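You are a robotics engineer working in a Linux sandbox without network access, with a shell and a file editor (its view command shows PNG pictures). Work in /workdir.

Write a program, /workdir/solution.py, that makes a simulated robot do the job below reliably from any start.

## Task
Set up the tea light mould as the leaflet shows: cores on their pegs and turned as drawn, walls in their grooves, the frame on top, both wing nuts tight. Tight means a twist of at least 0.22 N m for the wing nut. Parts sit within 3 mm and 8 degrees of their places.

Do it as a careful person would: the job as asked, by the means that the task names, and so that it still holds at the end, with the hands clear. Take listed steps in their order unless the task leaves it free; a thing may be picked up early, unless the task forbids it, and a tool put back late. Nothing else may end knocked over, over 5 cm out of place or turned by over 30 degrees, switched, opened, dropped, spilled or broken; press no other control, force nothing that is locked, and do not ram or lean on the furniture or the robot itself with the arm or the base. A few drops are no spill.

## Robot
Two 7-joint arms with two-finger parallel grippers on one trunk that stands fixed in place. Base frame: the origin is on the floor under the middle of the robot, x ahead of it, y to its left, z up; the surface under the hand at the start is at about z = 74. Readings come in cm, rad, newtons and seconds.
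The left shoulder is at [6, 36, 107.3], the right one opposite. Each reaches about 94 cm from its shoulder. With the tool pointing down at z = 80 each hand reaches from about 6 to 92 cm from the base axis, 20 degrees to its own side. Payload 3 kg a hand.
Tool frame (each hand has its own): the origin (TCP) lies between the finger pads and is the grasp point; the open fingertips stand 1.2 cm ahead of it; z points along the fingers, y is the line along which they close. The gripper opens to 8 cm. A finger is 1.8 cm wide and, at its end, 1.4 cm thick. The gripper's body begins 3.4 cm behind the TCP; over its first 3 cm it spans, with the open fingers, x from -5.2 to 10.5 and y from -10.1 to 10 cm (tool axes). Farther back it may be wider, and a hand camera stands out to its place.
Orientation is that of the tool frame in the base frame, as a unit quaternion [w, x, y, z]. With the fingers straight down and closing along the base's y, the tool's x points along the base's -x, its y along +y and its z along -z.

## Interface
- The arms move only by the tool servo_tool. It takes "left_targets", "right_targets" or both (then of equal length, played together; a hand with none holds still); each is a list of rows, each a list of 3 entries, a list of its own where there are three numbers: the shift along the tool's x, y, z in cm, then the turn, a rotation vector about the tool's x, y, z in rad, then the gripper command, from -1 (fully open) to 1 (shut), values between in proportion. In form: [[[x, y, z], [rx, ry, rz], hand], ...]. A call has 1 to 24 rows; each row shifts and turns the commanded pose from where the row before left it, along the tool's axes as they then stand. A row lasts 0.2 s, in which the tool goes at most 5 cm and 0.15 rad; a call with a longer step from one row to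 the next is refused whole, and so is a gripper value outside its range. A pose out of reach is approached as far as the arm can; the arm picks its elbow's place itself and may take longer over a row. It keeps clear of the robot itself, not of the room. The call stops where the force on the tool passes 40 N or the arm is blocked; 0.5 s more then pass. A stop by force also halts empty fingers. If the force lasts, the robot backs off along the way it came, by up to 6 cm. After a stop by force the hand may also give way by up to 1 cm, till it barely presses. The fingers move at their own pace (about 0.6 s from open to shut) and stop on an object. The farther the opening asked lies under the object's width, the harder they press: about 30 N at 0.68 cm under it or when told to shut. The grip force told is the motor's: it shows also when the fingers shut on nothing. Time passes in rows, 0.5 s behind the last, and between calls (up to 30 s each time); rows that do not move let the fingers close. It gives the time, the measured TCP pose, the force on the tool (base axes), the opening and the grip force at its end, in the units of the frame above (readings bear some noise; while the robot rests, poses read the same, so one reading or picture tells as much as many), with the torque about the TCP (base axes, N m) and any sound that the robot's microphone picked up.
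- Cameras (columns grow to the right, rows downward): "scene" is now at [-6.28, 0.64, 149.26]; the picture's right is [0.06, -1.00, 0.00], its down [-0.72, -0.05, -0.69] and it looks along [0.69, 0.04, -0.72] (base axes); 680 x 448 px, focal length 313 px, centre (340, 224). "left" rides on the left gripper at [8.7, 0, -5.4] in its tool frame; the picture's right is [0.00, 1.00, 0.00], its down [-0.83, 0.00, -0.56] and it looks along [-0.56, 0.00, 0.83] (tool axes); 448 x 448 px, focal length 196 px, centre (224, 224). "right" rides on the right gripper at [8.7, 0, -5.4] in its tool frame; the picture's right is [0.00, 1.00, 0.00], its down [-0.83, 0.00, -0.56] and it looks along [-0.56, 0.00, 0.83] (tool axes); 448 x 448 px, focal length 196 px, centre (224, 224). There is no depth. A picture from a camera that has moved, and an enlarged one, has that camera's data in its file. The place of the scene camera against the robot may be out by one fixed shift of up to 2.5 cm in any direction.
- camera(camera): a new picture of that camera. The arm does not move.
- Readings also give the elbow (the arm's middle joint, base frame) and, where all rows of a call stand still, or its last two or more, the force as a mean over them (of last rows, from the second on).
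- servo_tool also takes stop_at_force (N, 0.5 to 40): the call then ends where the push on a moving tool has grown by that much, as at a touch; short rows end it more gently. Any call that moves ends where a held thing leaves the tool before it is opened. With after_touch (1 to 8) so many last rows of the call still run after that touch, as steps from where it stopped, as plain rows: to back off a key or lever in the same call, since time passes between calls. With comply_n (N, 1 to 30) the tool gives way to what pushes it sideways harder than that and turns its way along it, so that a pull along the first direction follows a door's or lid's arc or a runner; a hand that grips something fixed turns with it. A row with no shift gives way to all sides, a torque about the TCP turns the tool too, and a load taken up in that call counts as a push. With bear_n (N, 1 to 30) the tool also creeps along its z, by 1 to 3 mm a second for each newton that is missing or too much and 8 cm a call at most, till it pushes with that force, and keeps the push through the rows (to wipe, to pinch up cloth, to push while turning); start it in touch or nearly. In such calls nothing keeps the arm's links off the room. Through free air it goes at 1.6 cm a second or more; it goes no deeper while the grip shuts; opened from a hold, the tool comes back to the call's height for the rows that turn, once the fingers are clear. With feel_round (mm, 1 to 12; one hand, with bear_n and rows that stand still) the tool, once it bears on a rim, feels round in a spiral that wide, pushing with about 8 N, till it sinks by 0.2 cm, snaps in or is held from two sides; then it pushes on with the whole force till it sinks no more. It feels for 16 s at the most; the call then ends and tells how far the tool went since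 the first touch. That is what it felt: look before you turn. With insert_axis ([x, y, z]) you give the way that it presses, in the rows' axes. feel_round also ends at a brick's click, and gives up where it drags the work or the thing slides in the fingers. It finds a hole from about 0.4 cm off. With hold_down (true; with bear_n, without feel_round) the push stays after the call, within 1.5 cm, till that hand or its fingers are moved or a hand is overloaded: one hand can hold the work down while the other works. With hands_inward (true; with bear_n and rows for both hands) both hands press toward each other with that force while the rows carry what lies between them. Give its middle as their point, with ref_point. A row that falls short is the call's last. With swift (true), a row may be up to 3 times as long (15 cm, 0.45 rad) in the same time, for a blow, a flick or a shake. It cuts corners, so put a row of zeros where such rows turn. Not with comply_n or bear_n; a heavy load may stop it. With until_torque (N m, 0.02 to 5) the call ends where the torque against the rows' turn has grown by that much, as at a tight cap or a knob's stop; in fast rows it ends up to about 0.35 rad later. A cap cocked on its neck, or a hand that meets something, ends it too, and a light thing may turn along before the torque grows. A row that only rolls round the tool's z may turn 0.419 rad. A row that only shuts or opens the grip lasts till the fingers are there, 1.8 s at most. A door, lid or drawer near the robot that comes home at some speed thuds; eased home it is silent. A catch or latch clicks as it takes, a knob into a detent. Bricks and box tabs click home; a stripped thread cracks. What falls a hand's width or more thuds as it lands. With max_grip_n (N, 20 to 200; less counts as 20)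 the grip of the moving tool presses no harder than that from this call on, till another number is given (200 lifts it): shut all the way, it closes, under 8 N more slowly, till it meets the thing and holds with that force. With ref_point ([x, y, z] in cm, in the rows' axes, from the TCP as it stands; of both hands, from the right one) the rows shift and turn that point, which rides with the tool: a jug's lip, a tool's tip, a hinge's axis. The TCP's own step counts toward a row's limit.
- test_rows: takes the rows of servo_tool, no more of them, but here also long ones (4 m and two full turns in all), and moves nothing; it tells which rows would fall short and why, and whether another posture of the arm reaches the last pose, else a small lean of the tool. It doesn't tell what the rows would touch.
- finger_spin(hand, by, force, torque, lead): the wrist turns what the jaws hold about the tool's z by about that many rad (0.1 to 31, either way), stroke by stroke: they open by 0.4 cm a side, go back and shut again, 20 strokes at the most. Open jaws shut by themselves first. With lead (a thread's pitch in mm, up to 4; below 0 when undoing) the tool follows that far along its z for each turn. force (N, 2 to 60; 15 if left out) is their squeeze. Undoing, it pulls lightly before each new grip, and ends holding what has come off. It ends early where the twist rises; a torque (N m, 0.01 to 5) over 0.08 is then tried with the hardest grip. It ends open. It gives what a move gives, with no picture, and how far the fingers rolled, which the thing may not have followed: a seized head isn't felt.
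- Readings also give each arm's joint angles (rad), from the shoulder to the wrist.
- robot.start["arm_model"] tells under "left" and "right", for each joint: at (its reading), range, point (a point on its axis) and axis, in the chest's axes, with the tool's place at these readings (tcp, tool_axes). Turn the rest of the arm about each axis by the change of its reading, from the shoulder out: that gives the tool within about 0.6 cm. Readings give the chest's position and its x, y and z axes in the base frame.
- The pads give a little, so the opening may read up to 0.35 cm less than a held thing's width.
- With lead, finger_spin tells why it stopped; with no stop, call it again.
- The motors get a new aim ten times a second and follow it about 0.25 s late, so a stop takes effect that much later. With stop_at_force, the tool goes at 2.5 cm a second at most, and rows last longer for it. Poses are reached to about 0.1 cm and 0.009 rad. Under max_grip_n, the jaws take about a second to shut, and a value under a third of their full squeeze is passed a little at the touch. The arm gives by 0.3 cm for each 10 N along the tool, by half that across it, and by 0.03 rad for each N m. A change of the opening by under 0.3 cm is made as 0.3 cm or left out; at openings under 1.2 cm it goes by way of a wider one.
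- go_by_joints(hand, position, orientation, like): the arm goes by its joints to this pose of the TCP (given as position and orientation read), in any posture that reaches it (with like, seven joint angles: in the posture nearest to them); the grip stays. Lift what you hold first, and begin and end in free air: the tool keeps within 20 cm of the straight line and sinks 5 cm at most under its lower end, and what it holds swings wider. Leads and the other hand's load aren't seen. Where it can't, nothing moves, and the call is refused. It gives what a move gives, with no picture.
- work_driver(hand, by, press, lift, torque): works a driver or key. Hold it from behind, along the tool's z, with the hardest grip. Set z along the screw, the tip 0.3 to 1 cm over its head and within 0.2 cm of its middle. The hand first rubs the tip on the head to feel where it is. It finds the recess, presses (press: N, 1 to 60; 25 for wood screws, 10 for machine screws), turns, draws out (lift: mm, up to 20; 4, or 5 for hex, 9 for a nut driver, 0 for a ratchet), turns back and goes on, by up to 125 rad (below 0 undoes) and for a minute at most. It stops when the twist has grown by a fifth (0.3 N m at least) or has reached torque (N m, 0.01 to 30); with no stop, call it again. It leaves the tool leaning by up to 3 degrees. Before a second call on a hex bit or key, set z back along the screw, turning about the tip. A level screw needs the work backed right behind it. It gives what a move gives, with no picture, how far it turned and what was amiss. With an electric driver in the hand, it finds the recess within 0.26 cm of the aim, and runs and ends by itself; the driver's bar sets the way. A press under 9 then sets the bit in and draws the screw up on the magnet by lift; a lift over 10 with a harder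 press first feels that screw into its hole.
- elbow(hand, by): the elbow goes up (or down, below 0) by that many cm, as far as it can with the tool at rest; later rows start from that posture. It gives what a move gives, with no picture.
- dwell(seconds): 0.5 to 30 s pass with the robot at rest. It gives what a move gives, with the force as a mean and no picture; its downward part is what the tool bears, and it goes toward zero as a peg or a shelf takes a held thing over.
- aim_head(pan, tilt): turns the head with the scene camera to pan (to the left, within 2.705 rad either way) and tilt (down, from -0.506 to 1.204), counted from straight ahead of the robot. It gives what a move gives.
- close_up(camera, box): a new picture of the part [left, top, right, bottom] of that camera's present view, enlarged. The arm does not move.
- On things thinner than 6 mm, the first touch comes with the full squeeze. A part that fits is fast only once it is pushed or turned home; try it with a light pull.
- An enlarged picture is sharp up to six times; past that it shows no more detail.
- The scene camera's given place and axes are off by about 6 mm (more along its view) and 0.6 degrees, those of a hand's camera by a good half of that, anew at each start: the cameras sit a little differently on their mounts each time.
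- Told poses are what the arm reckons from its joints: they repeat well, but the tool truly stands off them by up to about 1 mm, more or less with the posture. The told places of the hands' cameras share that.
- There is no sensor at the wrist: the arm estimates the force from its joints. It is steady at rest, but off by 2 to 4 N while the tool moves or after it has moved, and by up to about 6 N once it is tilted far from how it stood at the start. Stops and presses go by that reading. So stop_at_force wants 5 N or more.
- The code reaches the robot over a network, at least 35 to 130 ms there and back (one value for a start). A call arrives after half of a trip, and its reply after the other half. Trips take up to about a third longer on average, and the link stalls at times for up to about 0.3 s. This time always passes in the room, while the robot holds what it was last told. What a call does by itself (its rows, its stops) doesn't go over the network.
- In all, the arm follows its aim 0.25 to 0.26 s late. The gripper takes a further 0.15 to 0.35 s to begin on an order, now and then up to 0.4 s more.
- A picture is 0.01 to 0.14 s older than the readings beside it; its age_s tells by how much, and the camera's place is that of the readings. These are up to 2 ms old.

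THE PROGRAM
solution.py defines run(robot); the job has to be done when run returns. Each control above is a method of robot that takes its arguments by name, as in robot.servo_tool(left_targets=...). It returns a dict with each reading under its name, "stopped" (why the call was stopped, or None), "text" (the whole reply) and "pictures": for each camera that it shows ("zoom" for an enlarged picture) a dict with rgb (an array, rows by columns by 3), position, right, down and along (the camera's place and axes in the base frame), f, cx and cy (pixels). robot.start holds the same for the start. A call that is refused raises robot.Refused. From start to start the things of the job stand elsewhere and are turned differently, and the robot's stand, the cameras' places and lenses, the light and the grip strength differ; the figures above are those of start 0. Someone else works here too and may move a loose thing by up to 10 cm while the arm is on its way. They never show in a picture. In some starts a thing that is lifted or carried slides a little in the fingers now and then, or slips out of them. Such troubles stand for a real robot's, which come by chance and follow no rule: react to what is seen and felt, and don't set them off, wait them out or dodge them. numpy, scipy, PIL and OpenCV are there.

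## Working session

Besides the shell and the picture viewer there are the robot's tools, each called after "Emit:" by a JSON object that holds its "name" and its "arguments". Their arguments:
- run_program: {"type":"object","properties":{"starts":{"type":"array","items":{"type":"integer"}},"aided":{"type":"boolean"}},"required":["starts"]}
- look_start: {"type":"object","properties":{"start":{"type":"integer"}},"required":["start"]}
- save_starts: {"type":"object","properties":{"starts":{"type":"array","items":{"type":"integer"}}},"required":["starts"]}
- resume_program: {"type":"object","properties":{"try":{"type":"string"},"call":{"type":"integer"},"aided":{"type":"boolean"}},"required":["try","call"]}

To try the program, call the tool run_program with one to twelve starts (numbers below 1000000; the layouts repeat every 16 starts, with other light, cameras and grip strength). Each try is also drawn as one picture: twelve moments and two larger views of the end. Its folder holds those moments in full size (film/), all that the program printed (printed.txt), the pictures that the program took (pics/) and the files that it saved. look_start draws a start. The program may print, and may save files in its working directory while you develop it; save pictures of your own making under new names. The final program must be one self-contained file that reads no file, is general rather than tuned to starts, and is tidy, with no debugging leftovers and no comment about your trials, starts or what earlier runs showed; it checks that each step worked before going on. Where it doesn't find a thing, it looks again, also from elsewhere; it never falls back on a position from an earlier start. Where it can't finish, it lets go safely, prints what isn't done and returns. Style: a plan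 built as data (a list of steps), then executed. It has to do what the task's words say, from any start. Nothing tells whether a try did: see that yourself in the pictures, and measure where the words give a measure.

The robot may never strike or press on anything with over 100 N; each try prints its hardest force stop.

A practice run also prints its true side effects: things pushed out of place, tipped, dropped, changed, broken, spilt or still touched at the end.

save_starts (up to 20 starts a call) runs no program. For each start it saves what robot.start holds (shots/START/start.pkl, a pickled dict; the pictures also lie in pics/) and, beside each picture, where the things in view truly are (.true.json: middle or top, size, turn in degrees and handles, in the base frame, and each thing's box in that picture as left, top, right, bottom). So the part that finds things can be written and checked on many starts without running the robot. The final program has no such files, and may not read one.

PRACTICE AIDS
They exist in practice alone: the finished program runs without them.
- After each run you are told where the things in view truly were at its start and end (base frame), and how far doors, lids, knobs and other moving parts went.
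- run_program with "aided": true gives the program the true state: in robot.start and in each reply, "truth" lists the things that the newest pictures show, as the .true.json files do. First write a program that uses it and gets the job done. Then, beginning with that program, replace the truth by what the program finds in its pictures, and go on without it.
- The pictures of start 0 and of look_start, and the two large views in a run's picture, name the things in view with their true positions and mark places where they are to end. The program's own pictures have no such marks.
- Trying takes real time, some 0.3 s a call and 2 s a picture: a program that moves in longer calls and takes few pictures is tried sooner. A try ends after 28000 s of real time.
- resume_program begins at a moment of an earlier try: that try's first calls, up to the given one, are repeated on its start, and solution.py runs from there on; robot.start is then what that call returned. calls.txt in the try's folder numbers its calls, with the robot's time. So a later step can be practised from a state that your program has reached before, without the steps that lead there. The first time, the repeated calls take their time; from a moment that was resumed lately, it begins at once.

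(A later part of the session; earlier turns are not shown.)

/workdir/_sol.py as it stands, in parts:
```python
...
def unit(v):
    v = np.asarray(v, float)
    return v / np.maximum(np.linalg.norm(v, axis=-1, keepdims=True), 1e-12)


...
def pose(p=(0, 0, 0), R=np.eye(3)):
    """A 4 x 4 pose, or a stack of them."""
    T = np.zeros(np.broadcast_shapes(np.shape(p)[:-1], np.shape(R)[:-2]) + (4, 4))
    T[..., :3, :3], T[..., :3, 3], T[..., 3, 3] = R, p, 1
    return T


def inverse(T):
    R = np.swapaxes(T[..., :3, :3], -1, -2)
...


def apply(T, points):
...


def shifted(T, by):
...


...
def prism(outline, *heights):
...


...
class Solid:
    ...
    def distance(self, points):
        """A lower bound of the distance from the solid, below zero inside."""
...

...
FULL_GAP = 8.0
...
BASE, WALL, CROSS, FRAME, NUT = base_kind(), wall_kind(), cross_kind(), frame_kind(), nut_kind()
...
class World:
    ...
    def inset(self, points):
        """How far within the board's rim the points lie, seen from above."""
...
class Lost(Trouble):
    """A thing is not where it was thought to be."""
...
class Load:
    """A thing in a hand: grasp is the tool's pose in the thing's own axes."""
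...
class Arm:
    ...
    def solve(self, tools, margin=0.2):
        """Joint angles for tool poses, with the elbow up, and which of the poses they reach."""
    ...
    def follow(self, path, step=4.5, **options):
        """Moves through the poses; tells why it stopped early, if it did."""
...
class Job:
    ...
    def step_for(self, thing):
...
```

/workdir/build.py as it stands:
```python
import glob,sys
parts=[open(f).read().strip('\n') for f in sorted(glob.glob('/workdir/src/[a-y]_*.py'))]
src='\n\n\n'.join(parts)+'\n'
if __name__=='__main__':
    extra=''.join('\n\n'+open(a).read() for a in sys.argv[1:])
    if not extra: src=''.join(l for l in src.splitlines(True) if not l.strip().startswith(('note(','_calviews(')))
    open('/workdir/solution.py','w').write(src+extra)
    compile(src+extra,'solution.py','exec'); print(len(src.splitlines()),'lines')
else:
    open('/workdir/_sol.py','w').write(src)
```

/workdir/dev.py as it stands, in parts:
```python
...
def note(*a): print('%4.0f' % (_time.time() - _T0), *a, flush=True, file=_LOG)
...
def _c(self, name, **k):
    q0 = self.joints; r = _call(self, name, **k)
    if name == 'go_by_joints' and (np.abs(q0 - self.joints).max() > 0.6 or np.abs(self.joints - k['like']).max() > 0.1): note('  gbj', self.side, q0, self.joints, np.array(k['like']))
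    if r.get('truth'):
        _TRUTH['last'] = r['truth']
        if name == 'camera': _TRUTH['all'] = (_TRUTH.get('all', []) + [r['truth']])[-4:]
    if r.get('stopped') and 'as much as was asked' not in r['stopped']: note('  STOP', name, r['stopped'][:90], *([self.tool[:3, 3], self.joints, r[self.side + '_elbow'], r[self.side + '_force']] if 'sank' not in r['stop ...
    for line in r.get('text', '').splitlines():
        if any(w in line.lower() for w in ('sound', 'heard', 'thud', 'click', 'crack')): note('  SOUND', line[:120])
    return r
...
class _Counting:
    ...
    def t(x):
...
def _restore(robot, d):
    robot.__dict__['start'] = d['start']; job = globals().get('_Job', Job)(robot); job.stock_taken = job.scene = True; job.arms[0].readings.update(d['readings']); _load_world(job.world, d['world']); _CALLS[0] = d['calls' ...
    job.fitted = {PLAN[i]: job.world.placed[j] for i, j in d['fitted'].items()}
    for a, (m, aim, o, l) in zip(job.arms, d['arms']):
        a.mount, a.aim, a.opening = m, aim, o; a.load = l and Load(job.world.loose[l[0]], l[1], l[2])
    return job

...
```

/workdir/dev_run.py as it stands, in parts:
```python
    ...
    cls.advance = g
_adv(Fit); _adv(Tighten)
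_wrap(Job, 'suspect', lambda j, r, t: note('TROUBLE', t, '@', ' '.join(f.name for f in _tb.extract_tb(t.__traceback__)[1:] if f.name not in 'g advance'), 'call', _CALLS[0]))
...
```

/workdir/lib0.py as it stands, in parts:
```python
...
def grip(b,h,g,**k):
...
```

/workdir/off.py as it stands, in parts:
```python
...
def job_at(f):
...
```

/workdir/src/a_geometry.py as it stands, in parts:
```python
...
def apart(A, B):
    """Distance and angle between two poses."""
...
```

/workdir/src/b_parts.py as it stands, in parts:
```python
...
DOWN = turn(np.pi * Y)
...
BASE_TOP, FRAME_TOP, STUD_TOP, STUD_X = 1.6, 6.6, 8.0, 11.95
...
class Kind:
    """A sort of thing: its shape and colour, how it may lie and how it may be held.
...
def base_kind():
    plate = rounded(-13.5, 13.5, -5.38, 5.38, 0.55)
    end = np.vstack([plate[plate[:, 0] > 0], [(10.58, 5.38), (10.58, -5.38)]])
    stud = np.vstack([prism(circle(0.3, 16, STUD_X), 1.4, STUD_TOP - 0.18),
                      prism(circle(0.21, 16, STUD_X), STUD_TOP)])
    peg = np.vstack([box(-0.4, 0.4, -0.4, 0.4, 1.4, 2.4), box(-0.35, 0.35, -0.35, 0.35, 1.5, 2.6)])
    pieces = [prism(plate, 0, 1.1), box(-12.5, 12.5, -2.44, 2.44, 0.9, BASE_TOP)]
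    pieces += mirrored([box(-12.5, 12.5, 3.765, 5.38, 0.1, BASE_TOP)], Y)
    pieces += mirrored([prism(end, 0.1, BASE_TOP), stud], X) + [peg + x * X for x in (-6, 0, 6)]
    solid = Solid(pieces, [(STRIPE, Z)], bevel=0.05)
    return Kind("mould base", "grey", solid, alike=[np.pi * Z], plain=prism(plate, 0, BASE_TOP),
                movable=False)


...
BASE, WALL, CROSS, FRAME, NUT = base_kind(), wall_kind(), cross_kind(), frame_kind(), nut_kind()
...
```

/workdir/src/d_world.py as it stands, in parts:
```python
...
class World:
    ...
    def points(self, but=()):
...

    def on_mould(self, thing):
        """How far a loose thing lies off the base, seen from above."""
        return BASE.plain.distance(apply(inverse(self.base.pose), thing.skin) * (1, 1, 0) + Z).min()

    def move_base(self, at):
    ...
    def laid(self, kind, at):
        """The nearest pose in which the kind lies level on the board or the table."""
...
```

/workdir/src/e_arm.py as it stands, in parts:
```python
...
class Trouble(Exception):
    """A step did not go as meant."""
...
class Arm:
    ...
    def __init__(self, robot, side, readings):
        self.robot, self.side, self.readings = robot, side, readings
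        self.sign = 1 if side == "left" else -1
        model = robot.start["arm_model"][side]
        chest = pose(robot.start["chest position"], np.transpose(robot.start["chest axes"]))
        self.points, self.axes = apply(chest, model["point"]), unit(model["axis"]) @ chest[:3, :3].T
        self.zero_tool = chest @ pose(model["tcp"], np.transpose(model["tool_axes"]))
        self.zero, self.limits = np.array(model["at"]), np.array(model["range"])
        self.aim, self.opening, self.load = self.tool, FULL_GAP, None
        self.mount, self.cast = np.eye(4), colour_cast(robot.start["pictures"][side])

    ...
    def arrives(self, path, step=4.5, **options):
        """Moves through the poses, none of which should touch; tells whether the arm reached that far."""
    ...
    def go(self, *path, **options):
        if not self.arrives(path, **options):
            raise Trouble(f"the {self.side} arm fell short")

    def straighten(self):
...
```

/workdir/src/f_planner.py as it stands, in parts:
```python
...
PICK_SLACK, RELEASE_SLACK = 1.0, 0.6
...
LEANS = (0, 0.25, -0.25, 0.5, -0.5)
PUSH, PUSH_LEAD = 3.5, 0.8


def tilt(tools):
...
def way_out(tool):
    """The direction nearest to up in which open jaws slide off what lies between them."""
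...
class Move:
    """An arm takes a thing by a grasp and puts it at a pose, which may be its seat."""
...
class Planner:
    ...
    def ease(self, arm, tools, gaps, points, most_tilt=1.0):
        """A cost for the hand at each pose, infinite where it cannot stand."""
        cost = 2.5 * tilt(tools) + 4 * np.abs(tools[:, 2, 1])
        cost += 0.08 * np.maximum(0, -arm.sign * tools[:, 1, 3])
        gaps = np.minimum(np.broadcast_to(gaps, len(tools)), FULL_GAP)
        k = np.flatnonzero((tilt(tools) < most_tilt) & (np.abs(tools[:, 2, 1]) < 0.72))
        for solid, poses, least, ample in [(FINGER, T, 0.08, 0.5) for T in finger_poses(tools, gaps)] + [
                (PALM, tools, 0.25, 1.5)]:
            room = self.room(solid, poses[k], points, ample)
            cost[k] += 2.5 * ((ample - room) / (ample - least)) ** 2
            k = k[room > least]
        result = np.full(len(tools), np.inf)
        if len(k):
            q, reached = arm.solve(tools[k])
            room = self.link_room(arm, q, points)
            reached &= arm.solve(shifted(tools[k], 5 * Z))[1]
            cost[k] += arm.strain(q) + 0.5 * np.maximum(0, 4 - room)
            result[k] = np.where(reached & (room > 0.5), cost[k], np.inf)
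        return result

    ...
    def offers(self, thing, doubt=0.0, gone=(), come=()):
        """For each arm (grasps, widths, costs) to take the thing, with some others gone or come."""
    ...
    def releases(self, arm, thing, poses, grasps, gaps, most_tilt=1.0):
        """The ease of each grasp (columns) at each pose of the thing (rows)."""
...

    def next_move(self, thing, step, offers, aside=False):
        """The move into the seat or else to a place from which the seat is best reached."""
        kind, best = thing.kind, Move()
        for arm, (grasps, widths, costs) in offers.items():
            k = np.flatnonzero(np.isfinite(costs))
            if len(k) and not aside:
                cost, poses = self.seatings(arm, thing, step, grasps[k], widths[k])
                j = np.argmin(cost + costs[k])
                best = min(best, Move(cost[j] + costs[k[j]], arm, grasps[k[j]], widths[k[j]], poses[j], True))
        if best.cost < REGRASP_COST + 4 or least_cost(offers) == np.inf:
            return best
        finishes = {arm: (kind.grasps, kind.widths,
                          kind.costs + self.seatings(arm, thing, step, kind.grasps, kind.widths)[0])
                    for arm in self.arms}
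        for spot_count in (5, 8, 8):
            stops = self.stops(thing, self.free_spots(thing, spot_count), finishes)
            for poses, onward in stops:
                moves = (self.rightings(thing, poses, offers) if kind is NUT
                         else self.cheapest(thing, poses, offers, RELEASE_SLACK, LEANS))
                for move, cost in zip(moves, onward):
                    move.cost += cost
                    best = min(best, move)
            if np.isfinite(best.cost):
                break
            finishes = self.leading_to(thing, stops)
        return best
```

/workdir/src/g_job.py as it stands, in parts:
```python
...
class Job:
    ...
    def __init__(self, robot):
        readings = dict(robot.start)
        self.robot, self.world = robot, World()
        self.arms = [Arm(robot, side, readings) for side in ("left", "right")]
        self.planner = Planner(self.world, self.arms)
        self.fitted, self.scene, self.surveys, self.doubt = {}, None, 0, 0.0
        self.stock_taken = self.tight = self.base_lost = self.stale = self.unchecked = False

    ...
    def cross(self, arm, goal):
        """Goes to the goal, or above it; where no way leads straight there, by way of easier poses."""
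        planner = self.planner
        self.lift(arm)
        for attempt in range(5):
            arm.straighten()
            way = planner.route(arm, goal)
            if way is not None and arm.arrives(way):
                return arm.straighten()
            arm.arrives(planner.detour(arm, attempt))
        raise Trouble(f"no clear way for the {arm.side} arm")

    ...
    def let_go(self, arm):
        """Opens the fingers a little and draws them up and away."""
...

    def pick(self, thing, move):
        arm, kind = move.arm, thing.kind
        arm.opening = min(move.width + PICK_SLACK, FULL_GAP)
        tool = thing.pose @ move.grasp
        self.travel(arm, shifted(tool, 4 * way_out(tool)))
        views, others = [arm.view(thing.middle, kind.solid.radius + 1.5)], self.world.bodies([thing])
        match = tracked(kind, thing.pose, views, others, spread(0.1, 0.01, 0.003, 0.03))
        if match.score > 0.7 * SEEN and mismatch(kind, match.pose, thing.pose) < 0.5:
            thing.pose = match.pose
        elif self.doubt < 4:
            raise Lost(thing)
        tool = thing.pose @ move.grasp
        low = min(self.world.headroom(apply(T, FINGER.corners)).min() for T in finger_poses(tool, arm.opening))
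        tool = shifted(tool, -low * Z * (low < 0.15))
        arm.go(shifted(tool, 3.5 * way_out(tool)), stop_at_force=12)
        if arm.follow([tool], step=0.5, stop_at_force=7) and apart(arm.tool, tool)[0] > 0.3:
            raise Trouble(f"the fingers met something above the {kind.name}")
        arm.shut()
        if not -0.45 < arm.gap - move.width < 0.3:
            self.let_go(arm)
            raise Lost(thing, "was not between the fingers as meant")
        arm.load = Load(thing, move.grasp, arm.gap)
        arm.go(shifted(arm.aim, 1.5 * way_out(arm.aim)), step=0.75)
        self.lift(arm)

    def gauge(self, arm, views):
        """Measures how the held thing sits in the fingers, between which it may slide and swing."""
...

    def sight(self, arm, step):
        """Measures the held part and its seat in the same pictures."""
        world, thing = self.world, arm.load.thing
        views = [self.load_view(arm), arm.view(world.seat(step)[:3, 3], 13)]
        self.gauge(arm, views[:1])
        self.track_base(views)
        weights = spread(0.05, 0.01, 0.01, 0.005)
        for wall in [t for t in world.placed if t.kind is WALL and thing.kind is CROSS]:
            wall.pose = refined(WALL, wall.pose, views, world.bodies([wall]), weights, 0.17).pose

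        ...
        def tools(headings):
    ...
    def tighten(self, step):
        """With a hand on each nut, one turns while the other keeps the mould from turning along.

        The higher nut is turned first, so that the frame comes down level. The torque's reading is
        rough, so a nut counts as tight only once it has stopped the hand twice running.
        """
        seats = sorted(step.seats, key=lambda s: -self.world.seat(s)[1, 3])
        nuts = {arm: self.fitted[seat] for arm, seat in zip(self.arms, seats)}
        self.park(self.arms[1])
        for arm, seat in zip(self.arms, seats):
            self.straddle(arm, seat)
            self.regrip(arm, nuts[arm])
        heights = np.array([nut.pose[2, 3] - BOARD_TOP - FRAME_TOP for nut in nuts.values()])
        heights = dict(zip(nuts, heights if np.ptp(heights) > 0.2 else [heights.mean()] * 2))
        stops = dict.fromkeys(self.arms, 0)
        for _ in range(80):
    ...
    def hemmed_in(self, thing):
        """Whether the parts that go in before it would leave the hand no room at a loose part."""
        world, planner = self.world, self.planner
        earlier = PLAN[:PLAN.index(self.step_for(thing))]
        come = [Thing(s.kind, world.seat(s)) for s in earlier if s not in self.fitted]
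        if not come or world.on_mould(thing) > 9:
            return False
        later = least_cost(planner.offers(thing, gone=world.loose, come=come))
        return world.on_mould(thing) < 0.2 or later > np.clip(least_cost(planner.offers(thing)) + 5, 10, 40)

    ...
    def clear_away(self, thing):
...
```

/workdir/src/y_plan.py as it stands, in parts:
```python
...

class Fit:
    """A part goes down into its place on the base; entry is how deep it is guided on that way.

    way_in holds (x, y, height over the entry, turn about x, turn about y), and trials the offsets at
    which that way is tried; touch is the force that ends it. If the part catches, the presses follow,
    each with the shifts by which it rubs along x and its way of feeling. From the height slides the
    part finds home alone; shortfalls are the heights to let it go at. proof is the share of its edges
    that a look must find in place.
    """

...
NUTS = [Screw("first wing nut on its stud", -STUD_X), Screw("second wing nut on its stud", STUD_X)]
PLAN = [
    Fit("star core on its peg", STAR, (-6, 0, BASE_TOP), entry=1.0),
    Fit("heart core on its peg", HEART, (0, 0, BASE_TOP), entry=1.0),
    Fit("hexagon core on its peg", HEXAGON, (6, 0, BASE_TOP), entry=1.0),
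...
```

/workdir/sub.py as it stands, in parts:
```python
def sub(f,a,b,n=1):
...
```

```bash
cd /workdir; cp -r src src_v3; cat > /tmp/e.py <<'E'
from sub import sub
sub('b_parts.py', '''    return Kind("mould base", "grey", solid, alike=[np.pi * Z], plain=prism(plate, 0, BASE_TOP),
                movable=False)''', '''    holds = [hold for axis in (X, Y) for hold in grasps(axis, (0, 0, 2.1), 0.8, (0.5, 0.4), (-0.4,))]
    return Kind("mould base", "grey", solid, holds, [np.pi * Z], plain=prism(plate, 0, BASE_TOP), movable=False)''')
sub('d_world.py', '''    def on_mould(self, thing):
        """How far a loose thing lies off the base, seen from above."""
        return BASE.plain.distance(apply(inverse(self.base.pose), thing.skin) * (1, 1, 0) + Z).min()
''', '''    def on_mould(self, thing, base=None):
        """How far a loose thing lies off the base, seen from above, as that stands or at a pose."""
        base = self.base.pose if base is None else base
        return BASE.plain.distance(apply(inverse(base), thing.skin) * (1, 1, 0) + Z).min()

    def left_to_right(self, steps):
        return sorted(steps, key=lambda step: -self.seat(step)[1, 3])
''')
sub('f_planner.py', '''    def next_move(self, thing, step, offers, aside=False):''', '''    def drag(self, seats, doubt):
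        """The move that draws the base towards an arm which would be at full stretch over its seat, if any."""
        world, best = self.world, Move()
        for arm, step in zip(self.arms, world.left_to_right(seats)):
            seat = world.seat(step)[:3, 3]
            if arm.solve(pose(seat, DOWN)[None])[0][0, 3] < LEAST_BEND:
                to = shifted(world.base.pose, PUSH * unit((arm.points[0] - seat) * (1, 1, 0)))
                for hand, (grasps, widths, costs) in self.offers(world.base, doubt).items():
                    costs = costs + self.releases(hand, world.base, to[None], grasps, widths + RELEASE_SLACK)[0]
                    best = min(best, Move(costs.min(), hand, grasps[costs.argmin()], widths[costs.argmin()], to))
        return best

    def next_move(self, thing, step, offers, aside=False):''')
sub('f_planner.py', '''PUSH, PUSH_LEAD = 3.5, 0.8
''', '''PUSH, PUSH_LEAD = 3.5, 0.8
LEAST_BEND = 0.9
''')
sub('g_job.py', '''        self.stock_taken = self.tight = self.base_lost''', '''        self.stock_taken = self.in_reach = self.tight = self.base_lost''')
sub('g_job.py', '''    def pick(self, thing, move):
        arm, kind = move.arm, thing.kind''', '''    def grip(self, thing, move):
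        arm, kind = move.arm, thing.kind''')
sub('g_job.py', '''            raise Lost(thing, "was not between the fingers as meant")
        arm.load = Load(thing, move.grasp, arm.gap)''', '''            raise Lost(thing, "was not between the fingers as meant")

    def pick(self, thing, move):
        arm = move.arm
        self.grip(thing, move)
        arm.load = Load(thing, move.grasp, arm.gap)''')
sub('g_job.py', '''    def sight(self, arm, step):''', '''    def draw_nearer(self, step):
        """Draws the empty base a little way by its middle peg, if a hand would hardly reach its stud."""
        world, base = self.world, self.world.base
        move = self.planner.drag(step.seats, self.doubt)
        if not move or self.doubt > 8:
            self.in_reach = True
            return
        blocker = min(world.loose, key=lambda t: world.on_mould(t, move.to), default=None)
        if blocker is not None and world.on_mould(blocker, move.to) < 1:
            self.doubt += 1
            return self.clear_away(blocker)
        way = (move.to - base.pose)[:3, 3]
        self.grip(base, move)
        self.in_reach = self.unchecked = True
        move.arm.follow([shifted(move.arm.aim, way)], step=0.5, stop_at_force=20)
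        base.pose = world.laid(BASE, move.arm.tool @ inverse(move.grasp))
        note("drawn", way, base.pose[:3, 3], move.arm.readings[move.arm.side + "_force"])
        self.let_go(move.arm)

    def sight(self, arm, step):''')
sub('g_job.py', '''        seats = sorted(step.seats, key=lambda s: -self.world.seat(s)[1, 3])
''', '''        seats = self.world.left_to_right(step.seats)
''')
sub('g_job.py', '''for s in earlier if s not in self.fitted]''', '''for s in earlier if s.kind and s not in self.fitted]''')
sub('y_plan.py', '''class Fit:
''', '''class Reach:
    """The base stands where each hand gets at one of the given steps' places."""

    kind = None

    def __init__(self, words, seats):
        self.words, self.seats = words, seats

    def done(self, job):
        return job.in_reach

    def advance(self, job):
        job.draw_nearer(self)


class Fit:
''')
sub('y_plan.py', '''PLAN = [
''', '''PLAN = [
    Reach("base within reach of both hands", NUTS),
''')
E
PYTHONPATH=.:$PYTHONPATH python3 /tmp/e.py; sed -i 's/^_adv(Fit); _adv(Tighten)/_adv(Fit); _adv(Tighten); _adv(Reach)/' dev_run.py; sed -i 's/job.stock_taken = job.scene = True;/job.stock_taken = job.scene = True; job.in_reach = bool(d["fitted"]);/' dev.py; grep -n "class Thing" -A28 src/*.py | head -60
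cat > /tmp/t.py <<'E'
exec(open("off.py").read())
print(len(BASE.grasps), BASE.costs, BASE.grasps[:, :3, 3], np.degrees(tilt(BASE.grasps)))
E
PYTHONPATH=.:$PYTHONPATH python3 /tmp/t.py; ls runs | grep -E "start(0|16|32|208|304|400|512)$"
```

```text
src/c_vision.py:38:class Thing:
src/c_vision.py-39-    """Something of a known kind at a pose in the room."""
src/c_vision.py-40-
src/c_vision.py-41-    def __init__(self, kind, at):
src/c_vision.py-42-        self.kind, self.pose, self.examined = kind, at, False
src/c_vision.py-43-        self.forget_socket()
src/c_vision.py-44-
src/c_vision.py-45-    def forget_socket(self):
src/c_vision.py-46-        """A core that looks alike from several sides may hide its socket in any of these turns."""
src/c_vision.py-47-        self.socket_seen = len(self.kind.variants) <= 2
src/c_vision.py-48-
src/c_vision.py-49-    @property
src/c_vision.py-50-    def middle(self):
src/c_vision.py-51-        return apply(self.pose, self.kind.pivot)
src/c_vision.py-52-
src/c_vision.py-53-    @property
src/c_vision.py-54-    def skin(self):
src/c_vision.py-55-        return apply(self.pose, self.kind.solid.skin)
src/c_vision.py-56-
src/c_vision.py-57-    @property
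src/c_vision.py-58-    def body(self):
src/c_vision.py-59-        return self.kind.solid, self.pose
src/c_vision.py-60-
src/c_vision.py-61-
src/c_vision.py-62-class Assembly:
src/c_vision.py-63-    """Things taken as one shape, in the axes of the first, that is matched like a kind."""
src/c_vision.py-64-
src/c_vision.py-65-    def __init__(self, things):
src/c_vision.py-66-        first = things[0]
24 [0.75 0.75 0.61 0.61 0.58 0.58 0.54 0.54 0.5  0.5  0.5  0.5  0.54 0.54 0.58 0.58 0.61 0.61 2.96 2.96 0.61 0.58 0.58 0.61] [[ 0.    0.    3.  ]
 [ 0.    0.    3.  ]
 [ 0.   -0.24  2.99]
 [ 0.   -0.24  2.99]
 [ 0.   -0.49  2.95]
 [ 0.   -0.49  2.95]
 [ 0.   -0.68  2.78]
 [ 0.   -0.68  2.78]
 [ 0.   -0.75  2.53]
 [ 0.   -0.75  2.53]
 [ 0.    0.75  2.53]
 [ 0.    0.75  2.53]
 [ 0.    0.68  2.78]
 [ 0.    0.68  2.78]
 [ 0.    0.49  2.95]
 [ 0.    0.49  2.95]
 [ 0.    0.24  2.99]
 [ 0.    0.24  2.99]
 [ 0.    0.    3.  ]
 [ 0.    0.    3.  ]
 [ 0.24  0.    2.99]
 [ 0.49  0.    2.95]
 [-0.49  0.    2.95]
 [-0.24  0.    2.99]] [ 0.  0. 15. 15. 30. 30. 45. 45. 60. 60. 60. 60. 45. 45. 30. 30. 15. 15.  0.  0. 15. 30. 30. 15.]
005_start0
030_start0
031_start0
034_start16
039_start32
041_start208
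043_start304
046_start400
049_start512
```

```bash
cd /workdir; ls runs/043_start304 | grep cp | head -3; ls runs/041_start208 | grep cp | head -3; cat > /tmp/t.py <<'E'
exec(open("off.py").read())
import re
for run in ('039_start32','041_start208','043_start304'):
    cps=sorted(glob.glob(f'runs/{run}/cp*.pkl'),key=lambda f:int(re.findall(r'cp(\d+)',f)[0]))
    if not cps: continue
    job=job_at(cps[0]); t=time.time(); m=job.planner.drag(NUTS,0)
    print(run,job.world.base.pose[:3,3],bool(m), time.time()-t)
    if m: print(m.arm.side,m.cost,m.grasp,m.to[:3,3],sorted((round(job.world.on_mould(t,m.to),1),t.kind.name) for t in job.world.loose)[:3])
E
PYTHONPATH=.:$PYTHONPATH python3 /tmp/t.py
```

```text
cp144.pkl
cp185.pkl
cp223.pkl
cp117.pkl
cp158.pkl
cp195.pkl
039_start32 [76.7  14.71 74.8 ] True 0.10886049270629883
left 0.7774218699371226 [[ 0.  1. -0.  0.]
 [ 1.  0. -0.  0.]
 [ 0.  0. -1.  3.]
 [ 0.  0.  0.  1.]] [73.63 13.03 74.8 ] [(np.float64(-0.6), 'clamp frame'), (np.float64(-0.6), 'cross wall'), (np.float64(1.8), 'heart core')]
041_start208 [76.63 15.01 74.82] True 0.10494732856750488
left 0.7569726288213406 [[ 0.  1. -0.  0.]
 [ 1.  0. -0.  0.]
 [ 0.  0. -1.  3.]
 [ 0.  0.  0.  1.]] [73.56 13.31 74.82] [(np.float64(-0.6), 'clamp frame'), (np.float64(-0.6), 'cross wall'), (np.float64(1.7), 'heart core')]
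043_start304 [76.59 14.83 74.8 ] True 0.10429906845092773
left 0.7772233767356614 [[ 0.  1. -0.  0.]
 [ 1.  0. -0.  0.]
 [ 0.  0. -1.  3.]
 [ 0.  0.  0.  1.]] [73.53 13.14 74.8 ] [(np.float64(-0.6), 'clamp frame'), (np.float64(-0.6), 'cross wall'), (np.float64(1.8), 'heart core')]
```

```bash
cd /workdir; python3 build.py dev.py dev_run.py
```

```text
2622 lines
```

Emit:
{"name": "run_program", "arguments": {"starts": [512,518,522,514]}}

```text
start 512: the program ran to its end; ended at 1552 s after 947 calls; force stops 0; side effects: none; picture: runs/051_start512/film.png
truly, at the start (base frame, cm): mould base middle [76.6, 14.8, 78.8], turned -89.0 degrees; star core middle [56.2, -14.4, 76.1], turned -103.0 degrees; heart core middle [65.1, 6.3, 76.1], turned 27.0 degrees; hexagon core middle [47.6, -16.0, 76.1], turned -161.0 degrees; grooved wall middle [72.4, 41.7, 77.0], turned 21.0 degrees; grooved wall middle [72.8, -30.7, 77.0], turned -60.0 degrees; cross wall middle [51.8, 5.0, 76.8], turned -179.0 degrees; cross wall middle [51.0, 45.6, 76.8], turned 55.0 degrees; cross wall middle [68.8, -0.5, 76.8], turned 19.0 degrees; cross wall middle [71.7, -6.7, 76.8], turned -91.0 degrees; clamp frame middle [55.7, 16.1, 75.3], turned -5.0 degrees; wing nut middle [45.7, 35.8, 75.5], turned -167.0 degrees; wing nut middle [60.6, -20.1, 75.5], turned 19.0 degrees; work board middle [63.3, 10.0, 74.4], turned -89.0 degrees; mould leaflet middle [98.4, 10.0, 87.3], turned -77.0 degrees
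truly, at the end (base frame, cm): mould base middle [73.6, 13.2, 78.8], turned -91.0 degrees; star core middle [73.8, 19.2, 77.7], turned -90.0 degrees; heart core middle [73.6, 13.2, 77.7], turned -91.0 degrees; hexagon core middle [73.6, 7.2, 77.7], turned 89.0 degrees; grooved wall middle [76.7, 13.2, 78.1], turned 89.0 degrees; grooved wall middle [70.5, 13.2, 78.1], turned -91.0 degrees; cross wall middle [73.6, 10.2, 78.4], turned 89.0 degrees; cross wall middle [73.7, 22.2, 78.4], turned -91.0 degrees; cross wall middle [73.7, 16.2, 78.4], turned 89.0 degrees; cross wall middle [73.5, 4.2, 78.4], turned -91.0 degrees; clamp frame middle [73.6, 13.2, 80.9], turned 89.0 degrees; wing nut middle [73.7, 25.1, 82.4], turned 57.0 degrees; wing nut middle [73.5, 1.3, 82.4], turned 25.0 degrees
The mould is set up.

start 518: the program ran to its end; ended at 1487 s after 960 calls; force stops 1, the hardest at 40 N; side effects: none; picture: runs/051_start518/film.png
truly, at the start (base frame, cm): mould base middle [48.3, 3.3, 78.8], turned -89.0 degrees; star core middle [63.9, 1.6, 76.1], turned -6.0 degrees; heart core middle [57.8, 25.8, 76.1], turned -61.0 degrees; hexagon core middle [27.3, -6.9, 75.3], turned 85.0 degrees; grooved wall middle [49.8, 34.9, 77.0], turned 1.0 degrees; grooved wall middle [55.9, -27.1, 77.0], turned 172.0 degrees; cross wall middle [46.4, 40.5, 76.8], turned 109.0 degrees; cross wall middle [34.7, 38.1, 76.8], turned -48.0 degrees; cross wall middle [38.4, -31.2, 76.8], turned -69.0 degrees; cross wall middle [28.8, -14.2, 74.5], turned 6.0 degrees; clamp frame middle [36.5, 3.1, 75.3], turned -89.0 degrees; wing nut middle [61.1, 19.6, 75.5], turned -102.0 degrees; wing nut middle [59.8, 10.7, 75.5], turned 125.0 degrees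; work board middle [48.3, 3.3, 74.4], turned -89.0 degrees; mould leaflet middle [78.9, 1.9, 87.3], turned -90.0 degrees
truly, at the end (base frame, cm): mould base middle [48.4, 3.5, 78.8], turned -90.0 degrees; star core middle [48.6, 9.5, 77.7], turned -90.0 degrees; heart core middle [48.4, 3.5, 77.7], turned -90.0 degrees; hexagon core middle [48.4, -2.5, 77.7], turned 90.0 degrees; grooved wall middle [45.3, 3.5, 78.1], turned -90.0 degrees; grooved wall middle [51.5, 3.4, 78.1], turned 90.0 degrees; cross wall middle [48.4, 6.5, 78.4], turned 90.0 degrees; cross wall middle [48.4, 12.5, 78.4], turned 90.0 degrees; cross wall middle [48.4, 0.5, 78.4], turned 90.0 degrees; cross wall middle [48.4, -5.5, 78.4], turned 90.0 degrees; clamp frame middle [48.4, 3.4, 80.9], turned -90.0 degrees; wing nut middle [48.4, -8.4, 82.4], turned -149.0 degrees; wing nut middle [48.4, 15.4, 82.4], turned -178.0 degrees
Trouble: the clamp frame slipped out of the fingers.
Trouble: the wing nut slipped out of the fingers.
Trouble: the wing nut is not where it was.
The mould is set up.

start 522: the program ran to its end; ended at 1473 s after 923 calls; force stops 0; side effects: none; picture: runs/051_start522/film.png
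truly, at the start (base frame, cm): mould base middle [65.8, 17.2, 78.8], turned 113.0 degrees; star core middle [51.5, -6.7, 76.1], turned 166.0 degrees; heart core middle [42.6, 38.5, 76.1], turned 46.0 degrees; hexagon core middle [57.4, -17.9, 76.1], turned 85.0 degrees; grooved wall middle [57.2, 42.8, 77.0], turned 4.0 degrees; grooved wall middle [71.0, -24.0, 77.0], turned -120.0 degrees; cross wall middle [50.3, 50.0, 76.8], turned 124.0 degrees; cross wall middle [58.7, 49.4, 76.8], turned -146.0 degrees; cross wall middle [65.5, -3.4, 76.8], turned 178.0 degrees; cross wall middle [40.0, -19.5, 76.0], turned -10.0 degrees; clamp frame middle [43.6, 13.3, 75.3], turned -99.0 degrees; wing nut middle [42.0, 43.5, 75.5], turned -167.0 degrees; wing nut middle [58.0, -24.3, 75.5], turned 41.0 degrees; work board middle [57.3, 11.3, 74.4], turned -86.0 degrees; mould leaflet middle [92.1, 3.7, 87.3], turned -92.0 degrees
truly, at the end (base frame, cm): mould base middle [65.5, 17.5, 78.8], turned 112.0 degrees; star core middle [67.6, 11.9, 77.7], turned 112.0 degrees; heart core middle [65.5, 17.5, 77.7], turned 112.0 degrees; hexagon core middle [63.3, 23.1, 77.7], turned 112.0 degrees; grooved wall middle [62.6, 16.4, 78.1], turned -68.0 degrees; grooved wall middle [68.4, 18.7, 78.1], turned 112.0 degrees; cross wall middle [68.8, 9.2, 78.4], turned 112.0 degrees; cross wall middle [64.4, 20.3, 78.4], turned 112.0 degrees; cross wall middle [66.6, 14.7, 78.4], turned -68.0 degrees; clamp frame middle [65.5, 17.5, 80.9], turned -68.0 degrees; wing nut middle [69.9, 6.5, 82.4], turned -70.0 degrees; wing nut middle [61.1, 28.6, 82.4], turned 162.0 degrees
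Trouble: the star core slipped out of the fingers.
The mould is set up.

start 514: the program ran to its end; ended at 1706 s after 1525 calls; force stops 0; side effects: none; picture: runs/051_start514/film.png
truly, at the start (base frame, cm): mould base middle [51.6, 0.8, 78.8], turned -89.0 degrees; star core middle [38.9, -34.3, 76.1], turned 137.0 degrees; heart core middle [56.4, 40.6, 76.1], turned 89.0 degrees; hexagon core middle [45.3, -36.9, 76.1], turned 8.0 degrees; grooved wall middle [64.5, 15.3, 77.0], turned -55.0 degrees; grooved wall middle [59.0, -40.1, 77.0], turned 105.0 degrees; cross wall middle [30.8, 20.8, 74.5], turned -157.0 degrees; cross wall middle [61.6, 35.6, 76.8], turned -150.0 degrees; cross wall middle [61.8, -20.5, 76.8], turned 144.0 degrees; cross wall middle [66.5, -10.6, 76.8], turned 144.0 degrees; clamp frame middle [39.8, 0.6, 75.3], turned -89.0 degrees; wing nut middle [44.5, 25.0, 75.5], turned -64.0 degrees; wing nut middle [50.1, -41.8, 74.6], turned -44.0 degrees; work board middle [51.6, 0.8, 74.4], turned -89.0 degrees; mould leaflet middle [84.5, -10.5, 87.3], turned -85.0 degrees
truly, at the end (base frame, cm): mould base middle [51.4, 0.8, 78.8], turned -90.0 degrees; star core middle [51.5, 6.8, 77.7], turned -89.0 degrees; heart core middle [51.4, 0.8, 77.7], turned -90.0 degrees; hexagon core middle [51.4, -5.2, 77.7], turned -90.0 degrees; grooved wall middle [54.5, 0.8, 78.1], turned 90.0 degrees; grooved wall middle [48.3, 0.8, 78.1], turned -90.0 degrees; cross wall middle [51.5, -8.2, 78.4], turned 91.0 degrees; cross wall middle [51.3, 9.8, 78.4], turned 91.0 degrees; cross wall middle [51.4, -2.2, 78.4], turned 90.0 degrees; cross wall middle [51.4, 3.8, 78.4], turned 90.0 degrees; clamp frame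 middle [51.4, 0.8, 80.9], turned -90.0 degrees; wing nut middle [51.3, 12.7, 82.4], turned -126.0 degrees; wing nut middle [51.5, -11.1, 82.4], turned -37.0 degrees
Trouble: no clear way for the right arm.
Trouble: no clear way for the right arm.
Trouble: no clear way for the right arm.
The mould is set up.
```

```bash
cd /workdir; grep -n -E "STEP|drawn|move |TROUBLE" runs/051_start512/log.txt | head -14; echo; grep -n -E "STOP|TROUBLE|SOUND" runs/051_start518/log.txt | grep -v -E "torque|sank" | cut -c1-260; echo; grep -n -E "STOP|TROUBLE|SOUND|STEP" runs/051_start514/log.txt | grep -v -E "torque|sank" | cut -c1-230; echo; grep -E "check (first|second|third|fourth) cr" runs/051_start522/log.txt | tail -4
```

```text
5: 122 STEP base within reach of both hands cp 73
7: 141   move cross wall left cost 10.4 w5.70 tilt 0>0 [59.88 27.85 74.8 ] grasp [0.  0.  3.4]
11: 160   move cross wall left cost 9.3 w5.64 tilt 0>11 [59.88 27.85 74.8 ] grasp [-0.44 -0.04  3.22]
13: 174 STEP base within reach of both hands cp 100
19: 202 STEP base within reach of both hands cp 125
25: 229 STEP base within reach of both hands cp 148
28: 240 drawn [-3.07 -1.69  0.  ] [73.57 13.17 74.8 ] [2.2, -0.5, 0.1]
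30: 247 STEP star core on its peg cp 167
32: 260   move star core left cost 2.8 w3.16 tilt 0>0 home grasp [-0.08 -0.12  2.1 ]
36: 274   move star core left cost 0.1 w3.13 tilt 0>1 home grasp [-0.12 -0.09  2.01]
38: 306   move star core left cost 5.5 w3.13 tilt 56>1 [57.18 15.78 74.8 ] grasp [ 0.15 -0.    2.01]
40: 325 STEP star core on its peg cp 212
42: 333   move star core left cost 1.0 w3.16 tilt 0>0 home grasp [ 0.08 -0.12  2.1 ]
46: 343   move star core left cost 0.1 w3.13 tilt 0>1 home grasp [ 0.08 -0.22  2.06]

9: 129   STOP servo_tool stopped in row 7 (left hand): the force on the tool passed its limit at 40 N (the readings [36.66  3.1  76.06] [ 0.54  0.44  0.21  2.51 -0.39  0.22 -0.44] [22.89, 23.89, 132.51] [0.9, -0.9, -0.4]
11: 133   STOP servo_tool stopped in row 2 (left hand): the held thing left the tool; the commanded pose is now the  [36.67  3.13 81.53] [ 0.43  0.27  0.34  2.56 -0.27  0.34 -0.54] [19.3, 26.8, 135.71] [0.8, -1.9, -0.7]
12: 133 TROUBLE the clamp frame slipped out of the fingers @ bring clear_away shift pick lift go arrives follow stretch check_load call 82
229: 883   STOP servo_tool stopped in row 1 (left hand): the held thing left the tool; the commanded pose is now the  [54.75 30.34 78.16] [ 0.06  0.42  0.04  2.4  -0.06  0.32 -2.98] [26.4, 34.4, 132.82] [0.7, -0.8, -0.6]
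230: 883 TROUBLE the wing nut slipped out of the fingers @ bring shift pick lift go arrives follow stretch check_load call 660
233: 927 TROUBLE the wing nut is not where it was @ catch_up inspect examine call 685

5: 119 STEP base within reach of both hands cp 75
6: 119 STEP star core on its peg cp 75
24: 194 STEP heart core on its peg cp 125
39: 250 STEP hexagon core on its peg cp 167
56: 324 STEP back wall in its groove cp 221
74: 395 STEP front wall in its groove cp 282
92: 461 STEP second cross wall in its grooves cp 325
115: 543 STEP third cross wall in its grooves cp 393
139: 599 STEP first cross wall in its grooves cp 436
162: 653 STEP fourth cross wall in its grooves cp 475
165: 713 TROUBLE no clear way for the right arm @ bring shift pick grip travel cross call 612
178: 751 STEP fourth cross wall in its grooves cp 635
181: 827 TROUBLE no clear way for the right arm @ bring shift pick grip travel cross call 778
194: 879 STEP fourth cross wall in its grooves cp 800
197: 955 TROUBLE no clear way for the right arm @ bring shift pick grip travel cross call 943
210:1006 STEP fourth cross wall in its grooves cp 967
218:1127 STEP fourth cross wall in its grooves cp 1111
243:1178 STEP frame on top cp 1147
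258:1229 STEP first wing nut on its stud cp 1185
262:1296 STEP first wing nut on its stud cp 1215
270:1336 STEP first wing nut on its stud cp 1239
278:1383 STEP first wing nut on its stud cp 1266
292:1429 STEP second wing nut on its stud cp 1301
294:1470 STEP second wing nut on its stud cp 1316
302:1506 STEP second wing nut on its stud cp 1343
317:1567 STEP both wing nuts tight cp 1383

 817   check second cross w e0.84 [ 0.   -0.04 -0.13] 0.18  
 817   check third cross wa e0.84 [-0.05  0.02 -0.1 ] 0.15  
 817   check first cross wa e0.87 [ 0.03 -0.02 -0.11] 0.15  
 817   check fourth cross w e0.81 [-0.05 -0.04 -0.11] 0.14  
```

```bash
cd /workdir; sed -n 5,14p runs/051_start518/log.txt | cut -c1-330; sed -n 72,84p runs/051_start518/calls.txt; echo; sed -n 162,166p runs/051_start514/log.txt | cut -c1-250; sed -n 176,183p runs/051_start514/log.txt | cut -c1-250; sed -n 208,224p runs/051_start514/log.txt | cut -c1-250; sed -n 476,530p runs/051_start514/calls.txt | awk '{printf "%s:%s ", $1,$4}'; grep -h "passed its limit" runs/0[34]*/log.txt | cut -c1-200 | head -20
```

```text
 109 STEP base within reach of both hands cp 67
 109 STEP star core on its peg cp 67
 122     o003_loc_clamp e0.88 c0.55 [36.65  3.1  75.3 ] moved [ 0.03 -0.    0.03] up [-0. -0.  1.] off level 0.01
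 127     o004_tr_clamp e0.93 c0.63 [ 0.01  0.02 -0.  ] [-0.1 -0.   0. ]
 129   STOP servo_tool stopped in row 7 (left hand): the force on the tool passed its limit at 40 N (the readings [36.66  3.1  76.06] [ 0.54  0.44  0.21  2.51 -0.39  0.22 -0.44] [22.89, 23.89, 132.51] [0.9, -0.9, -0.4]
 131   gap 7.39 24.6 [0.7, -0.8, -0.2]
 133   STOP servo_tool stopped in row 2 (left hand): the held thing left the tool; the commanded pose is now the  [36.67  3.13 81.53] [ 0.43  0.27  0.34  2.56 -0.27  0.34 -0.54] [19.3, 26.8, 135.71] [0.8, -1.9, -0.7]
 133 TROUBLE the clamp frame slipped out of the fingers @ bring clear_away shift pick lift go arrives follow stretch check_load call 82
 155 parts star(64.0,1.4) hear(57.9,25.8) hexa(27.6,-6.9) cros(34.7,38.1) cros(46.5,40.5) cros(38.5,-31.4) cros(28.9,-14.2) clam(36.7,3.1) groo(56.1,-27.2) groo(49.9,34.8) wing(59.9,10.7) wing(61.3,19.5)
 155 STEP star core on its peg cp 98
72 110.7 s servo_tool
73 110.8 s close_up
74 113.0 s test_rows
75 116.3 s servo_tool
76 117.7 s go_by_joints
77 117.8 s close_up
78 119.3 s servo_tool
79 121.5 s servo_tool
80 123.1 s servo_tool
81 124.3 s servo_tool
82 125.4 s servo_tool
83 126.8 s servo_tool
84 128.0 s servo_tool

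 653 STEP fourth cross wall in its grooves cp 475
 665     o095_loc_cross e0.86 c0.96 [30.6  20.72 74.5 ] moved [ 0.   -0.03 -0.  ] up [ 1. -0. -0.] off level 0.01
 670   move cross wall right cost 21.2 w5.70 tilt 45>45 [ 54.91 -26.17  78.8 ] grasp [1.28 0.   0.13]
 713 TROUBLE no clear way for the right arm @ bring shift pick grip travel cross call 612
 735 parts cros(30.6,20.7) clam(39.7,0.6) wing(49.9,-41.7) wing(44.3,24.9)
 751     o102_tr_cross e0.90 c0.93 [ 0.01 -0.02 -0.03] [-0.4 -0.3  0.1]
 751   check first cross wa e0.90 [-0.04  0.06 -0.09] 0.15  
 751 STEP fourth cross wall in its grooves cp 635
 759     o103_loc_cross e0.72 c0.80 [30.57 20.75 74.51] moved [-0.02  0.04  0.  ] up [ 1. -0. -0.] off level 0.01
 764   move cross wall right cost 22.9 w5.70 tilt 45>45 [ 54.91 -26.17  78.8 ] grasp [1.28 0.   0.13]
 827 TROUBLE no clear way for the right arm @ bring shift pick grip travel cross call 778
 859 parts cros(30.6,20.8) clam(39.7,0.6) wing(44.3,24.9) wing(49.9,-41.7)
 878     o105_tr_mould e0.83 c0.62 [-0.01 -0.01 -0.  ] [-0.  -0.   0.1]
1006     o118_tr_cross e0.87 c0.93 [-0.04 -0.03  0.02] [-0.3 -0.1 -0.1]
1006   check first cross wa e0.87 [-0.09  0.   -0.06] 0.14  
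1006 STEP fourth cross wall in its grooves cp 967
1014     o119_loc_cross e0.69 c0.88 [30.64 20.69 74.5 ] moved [ 0.08 -0.08  0.  ] up [ 1. -0.  0.] off level 0.00
1020   move cross wall right cost 27.0 w5.70 tilt 45>45 [ 54.91 -26.17  78.8 ] grasp [1.28 0.   0.13]
1026     o120_tr_cross e0.81 c0.96 [-0.02  0.05  0.  ] [ 0.  -0.   0.2]
1030   gap 5.61 35.0 [-0.5, -1.7, -2.6]
1035     o121_tr_cross e0.87 c0.96 [-0.05 -0.12  0.03] [-3.1 -1.8  0.4]
1039   move cross wall right cost 14.4 w5.61 tilt 45>49 [ 54.91 -26.17  78.8 ] grasp [ 1.37 -0.11  0.14]
1120     o122_tr_cross e0.89 c0.85 [-0.17  0.07  0.06] [ 0.2 -0.4 -0.1]
1127 STEP fourth cross wall in its grooves cp 1111
1134     o123_loc_cross e0.85 c0.95 [ 54.74 -26.16  76.81] moved [-0.17  0.    0.01] up [-0.  0. -1.] off level 0.01
1136   move cross wall right cost 6.2 w1.00 tilt 0>0 home grasp [ 0.   -0.   -0.45]
1139     o124_tr_cross e0.86 c0.97 [-0.03 -0.05 -0.  ] [-0.  -0.   0.1]
1142   gap 0.92 34.7 [1.9, -1.1, 1.1]
1145     o125_tr_cross e0.86 c0.93 [-0.07  0.    0.08] [-0.7 -2.8 -0.1]
1145   move cross wall right cost 4.1 w0.92 tilt 0>3 home grasp [ 0.18  0.03 -0.36]
476:test_rows 477:servo_tool 478:test_rows 479:servo_tool 480:go_by_joints 481:close_up 482:test_rows 483:servo_tool 484:go_by_joints 485:close_up 486:test_rows 487:test_rows 488:test_rows 489:test_rows 490:test_rows 491:test_rows 492:test_rows 493:test_rows 494:test_rows 495:test_rows 496:test_rows 497:test_rows 498:test_rows 499:test_rows 500:test_rows 501:test_rows 502:test_rows 503:test_rows 504:test_rows 505:test_rows 506:test_rows 507:test_rows 508:test_rows 509:test_rows 510:test_rows 511:test_rows 512:test_rows 513:test_rows 514:servo_tool 515:test_rows 516:test_rows 517:test_rows 518:test_rows 519:test_rows 520:test_rows 521:test_rows 522:test_rows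 523:test_rows 524:test_rows 525:test_rows 526:test_rows 527:test_rows 528:test_rows 529:test_rows 530:test_rows  613   STOP servo_tool stopped in row 5 (left hand): the force on the tool passed its limit at 40 N (the readings [60.86  8.73 78.51] [ 0.27  0.65  0.19  1.95 -0.18  0.57 -2.52] [30.29, 27.81, 127.52]
```

```bash
cd /workdir; cat > /tmp/t.py <<'E'
exec(open("off.py").read())
job=job_at('runs/051_start514/cp475.pkl'); P=job.planner; W=job.world
thing=[t for t in W.loose if t.kind is CROSS][0]; step=job.step_for(thing)
print(thing.pose, W.inset(thing.middle))
offers=P.offers(thing)
for arm,(g,w,c) in offers.items():
    k=np.argsort(c)[:min(6,np.isfinite(c).sum())]
    print(arm.side,np.isfinite(c).sum())
    for j in k:
        T=thing.pose@g[j]; print('  ',round(c[j],1),w[j],T[:3,3],T[:3,2],T[:3,0],arm.solve(T[None])[0][0])
    m=P.next_move(thing,step,{arm:offers[arm]}); print('  move',m.cost,m.home,m.to[:3,3] if m else None)
    if m: T=thing.pose@m.grasp; print('  ',T[:3,3],T[:3,2],T[:3,0],arm.solve(T[None])[0][0])
E
PYTHONPATH=.:$PYTHONPATH python3 /tmp/t.py
```

```text
[[-0.   -0.84  0.54 29.5 ]
 [-0.   -0.54 -0.84 22.43]
 [ 1.   -0.   -0.   74.51]
 [ 0.    0.    0.    1.  ]] -3.654902895904602
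left 26
   6.4 4.0 [30.75 20.85 75.72] [ 0.22  0.14 -0.97] [0.81 0.52 0.26] [ 0.15  0.28  0.25  2.79 -1.83  0.3  -0.36]
   6.5 4.0 [29.07 19.76 75.71] [ 0.22  0.14 -0.97] [0.81 0.52 0.26] [ 0.19  0.28  0.28  2.81 -1.81  0.31 -0.31]
   6.8 4.0 [30.43 20.64 75.72] [-0.22 -0.14 -0.97] [ 0.81  0.53 -0.26] [-0.12  0.3   0.6   2.9   0.45  0.13 -2.54]
   6.8 4.0 [30.43 20.64 75.72] [-0.22 -0.14 -0.97] [-0.81 -0.53  0.26] [-0.12  0.3   0.6   2.9   0.45  0.13  0.6 ]
   7.0 4.0 [28.75 19.55 75.71] [-0.22 -0.14 -0.97] [ 0.81  0.53 -0.26] [-0.18  0.31  0.69  2.94  0.35  0.09 -2.42]
   7.0 4.0 [28.75 19.55 75.71] [-0.22 -0.14 -0.97] [-0.81 -0.53  0.26] [-0.18  0.31  0.69  2.94  0.35  0.09  0.72]
  move 29.294202019998373 False [51.06 35.78 77.65]
   [28.43 19.35 75.78] [ 0.59  0.38 -0.71] [0.59 0.38 0.71] [ 0.58  0.33  0.34  2.83 -1.65  0.89 -0.02]
right 53
   5.5 4.0 [28.91 19.66 75.61] [ 0.  0. -1.] [0.84 0.54 0.  ] [ 0.86  0.72  0.3   1.96 -0.41  0.52 -2.26]
   5.5 4.0 [28.91 19.66 75.61] [ 0.  0. -1.] [-0.84 -0.54 -0.  ] [ 0.86  0.72  0.3   1.96 -0.41  0.52  0.88]
   5.5 4.0 [30.59 20.75 75.61] [ 0.  0. -1.] [-0.84 -0.54 -0.  ] [ 0.86  0.75  0.29  1.9  -0.39  0.55  0.84]
   5.5 4.0 [30.59 20.75 75.61] [ 0.  0. -1.] [0.84 0.54 0.  ] [ 0.86  0.75  0.29  1.9  -0.39  0.55 -2.3 ]
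   5.6 4.0 [28.49 19.39 75.61] [ 0.  0. -1.] [-0.84 -0.54 -0.  ] [ 0.86  0.71  0.3   1.98 -0.41  0.51  0.89]
   5.6 4.0 [28.49 19.39 75.61] [ 0.  0. -1.] [0.84 0.54 0.  ] [ 0.86  0.71  0.3   1.98 -0.41  0.51 -2.26]
  move 21.221119684967192 False [ 54.91 -26.17  78.8 ]
   [29.57 22.32 75.79] [ 0.38 -0.59 -0.71] [ 0.38 -0.59  0.71] [ 1.29  1.05  0.08  1.26 -0.6   1.47 -0.53]
```

```bash
cd /workdir; cat > /tmp/e.py <<'E'
from sub import sub
sub('g_job.py', '''        if arm.follow([tool], step=0.5, stop_at_force=7) and apart(arm.tool, tool)[0] > 0.3:''',
'''        way = shifted(tool, np.outer((0.6, 0.45, 0.3, 0.2, 0.1, 0), way_out(tool)))
        if arm.follow(way, step=0.5, stop_at_force=7) and apart(arm.tool, tool)[0] > 0.3:''')
sub('g_job.py', '''        raise Trouble(f"no clear way for the {arm.side} arm")''', '''        arm.missed.append(goal)
        raise Trouble(f"no clear way for the {arm.side} arm")''')
sub('e_arm.py', '''        if not self.arrives(path, **options):
            raise''', '''        if not self.arrives(path, **options):
            self.missed.append(path[-1])
            raise''')
sub('e_arm.py', '''        self.aim, self.opening, self.load = self.tool, FULL_GAP, None
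''', '''        self.aim, self.opening, self.load, self.missed = self.tool, FULL_GAP, None, []
''')
sub('f_planner.py', '''        """A cost for the hand at each pose, infinite where it cannot stand."""''', '''        """A cost for the hand at each pose: high near one that it missed, infinite where it cannot stand."""''')
sub('f_planner.py', '''        cost += 0.08 * np.maximum(0, -arm.sign * tools[:, 1, 3])
''', '''        cost += 0.08 * np.maximum(0, -arm.sign * tools[:, 1, 3])
        for miss in arm.missed:
            cost += 10 * (np.linalg.norm((tools - miss)[:, :2, 3], axis=1) < 6) * (tools[:, :3, 2] @ miss[:3, 2] > 0.8)
''')
E
PYTHONPATH=.:$PYTHONPATH python3 /tmp/e.py; grep -n "def between" -A10 src/a_geometry.py; grep -n "def shifted" -A6 src/a_geometry.py; sed -i "s/r\['stopped'\]\[:90\]/r['stopped'][:(300 if 'limit' in r['stopped'] else 90)]/" dev.py; python3 build.py dev.py dev_run.py
```

```text
76:def between(A, B, step, angle):
77-    """Poses on the straight way from A to B, without A, at most a step and an angle apart."""
78-    way = difference(B, A)
79-    count = int(max(1, np.ceil(np.linalg.norm(way[:3]) / step), np.ceil(np.linalg.norm(way[3:]) / angle)))
80-    return [nudged(A, way * k / count) for k in range(1, count + 1)]
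81-
82-
83-def swing(a, b):
84-    """The least turn that takes direction a into direction b."""
85-    return Rotation.align_vectors([b], [a])[0].as_matrix()
86-
51:def shifted(T, by):
52-    return pose(T[..., :3, 3] + by, T[..., :3, :3])
53-
54-
55-def backed(T, by):
56-    """T drawn back along its own z."""
57-    return shifted(T, -by * T[..., :3, 2])
2627 lines
```

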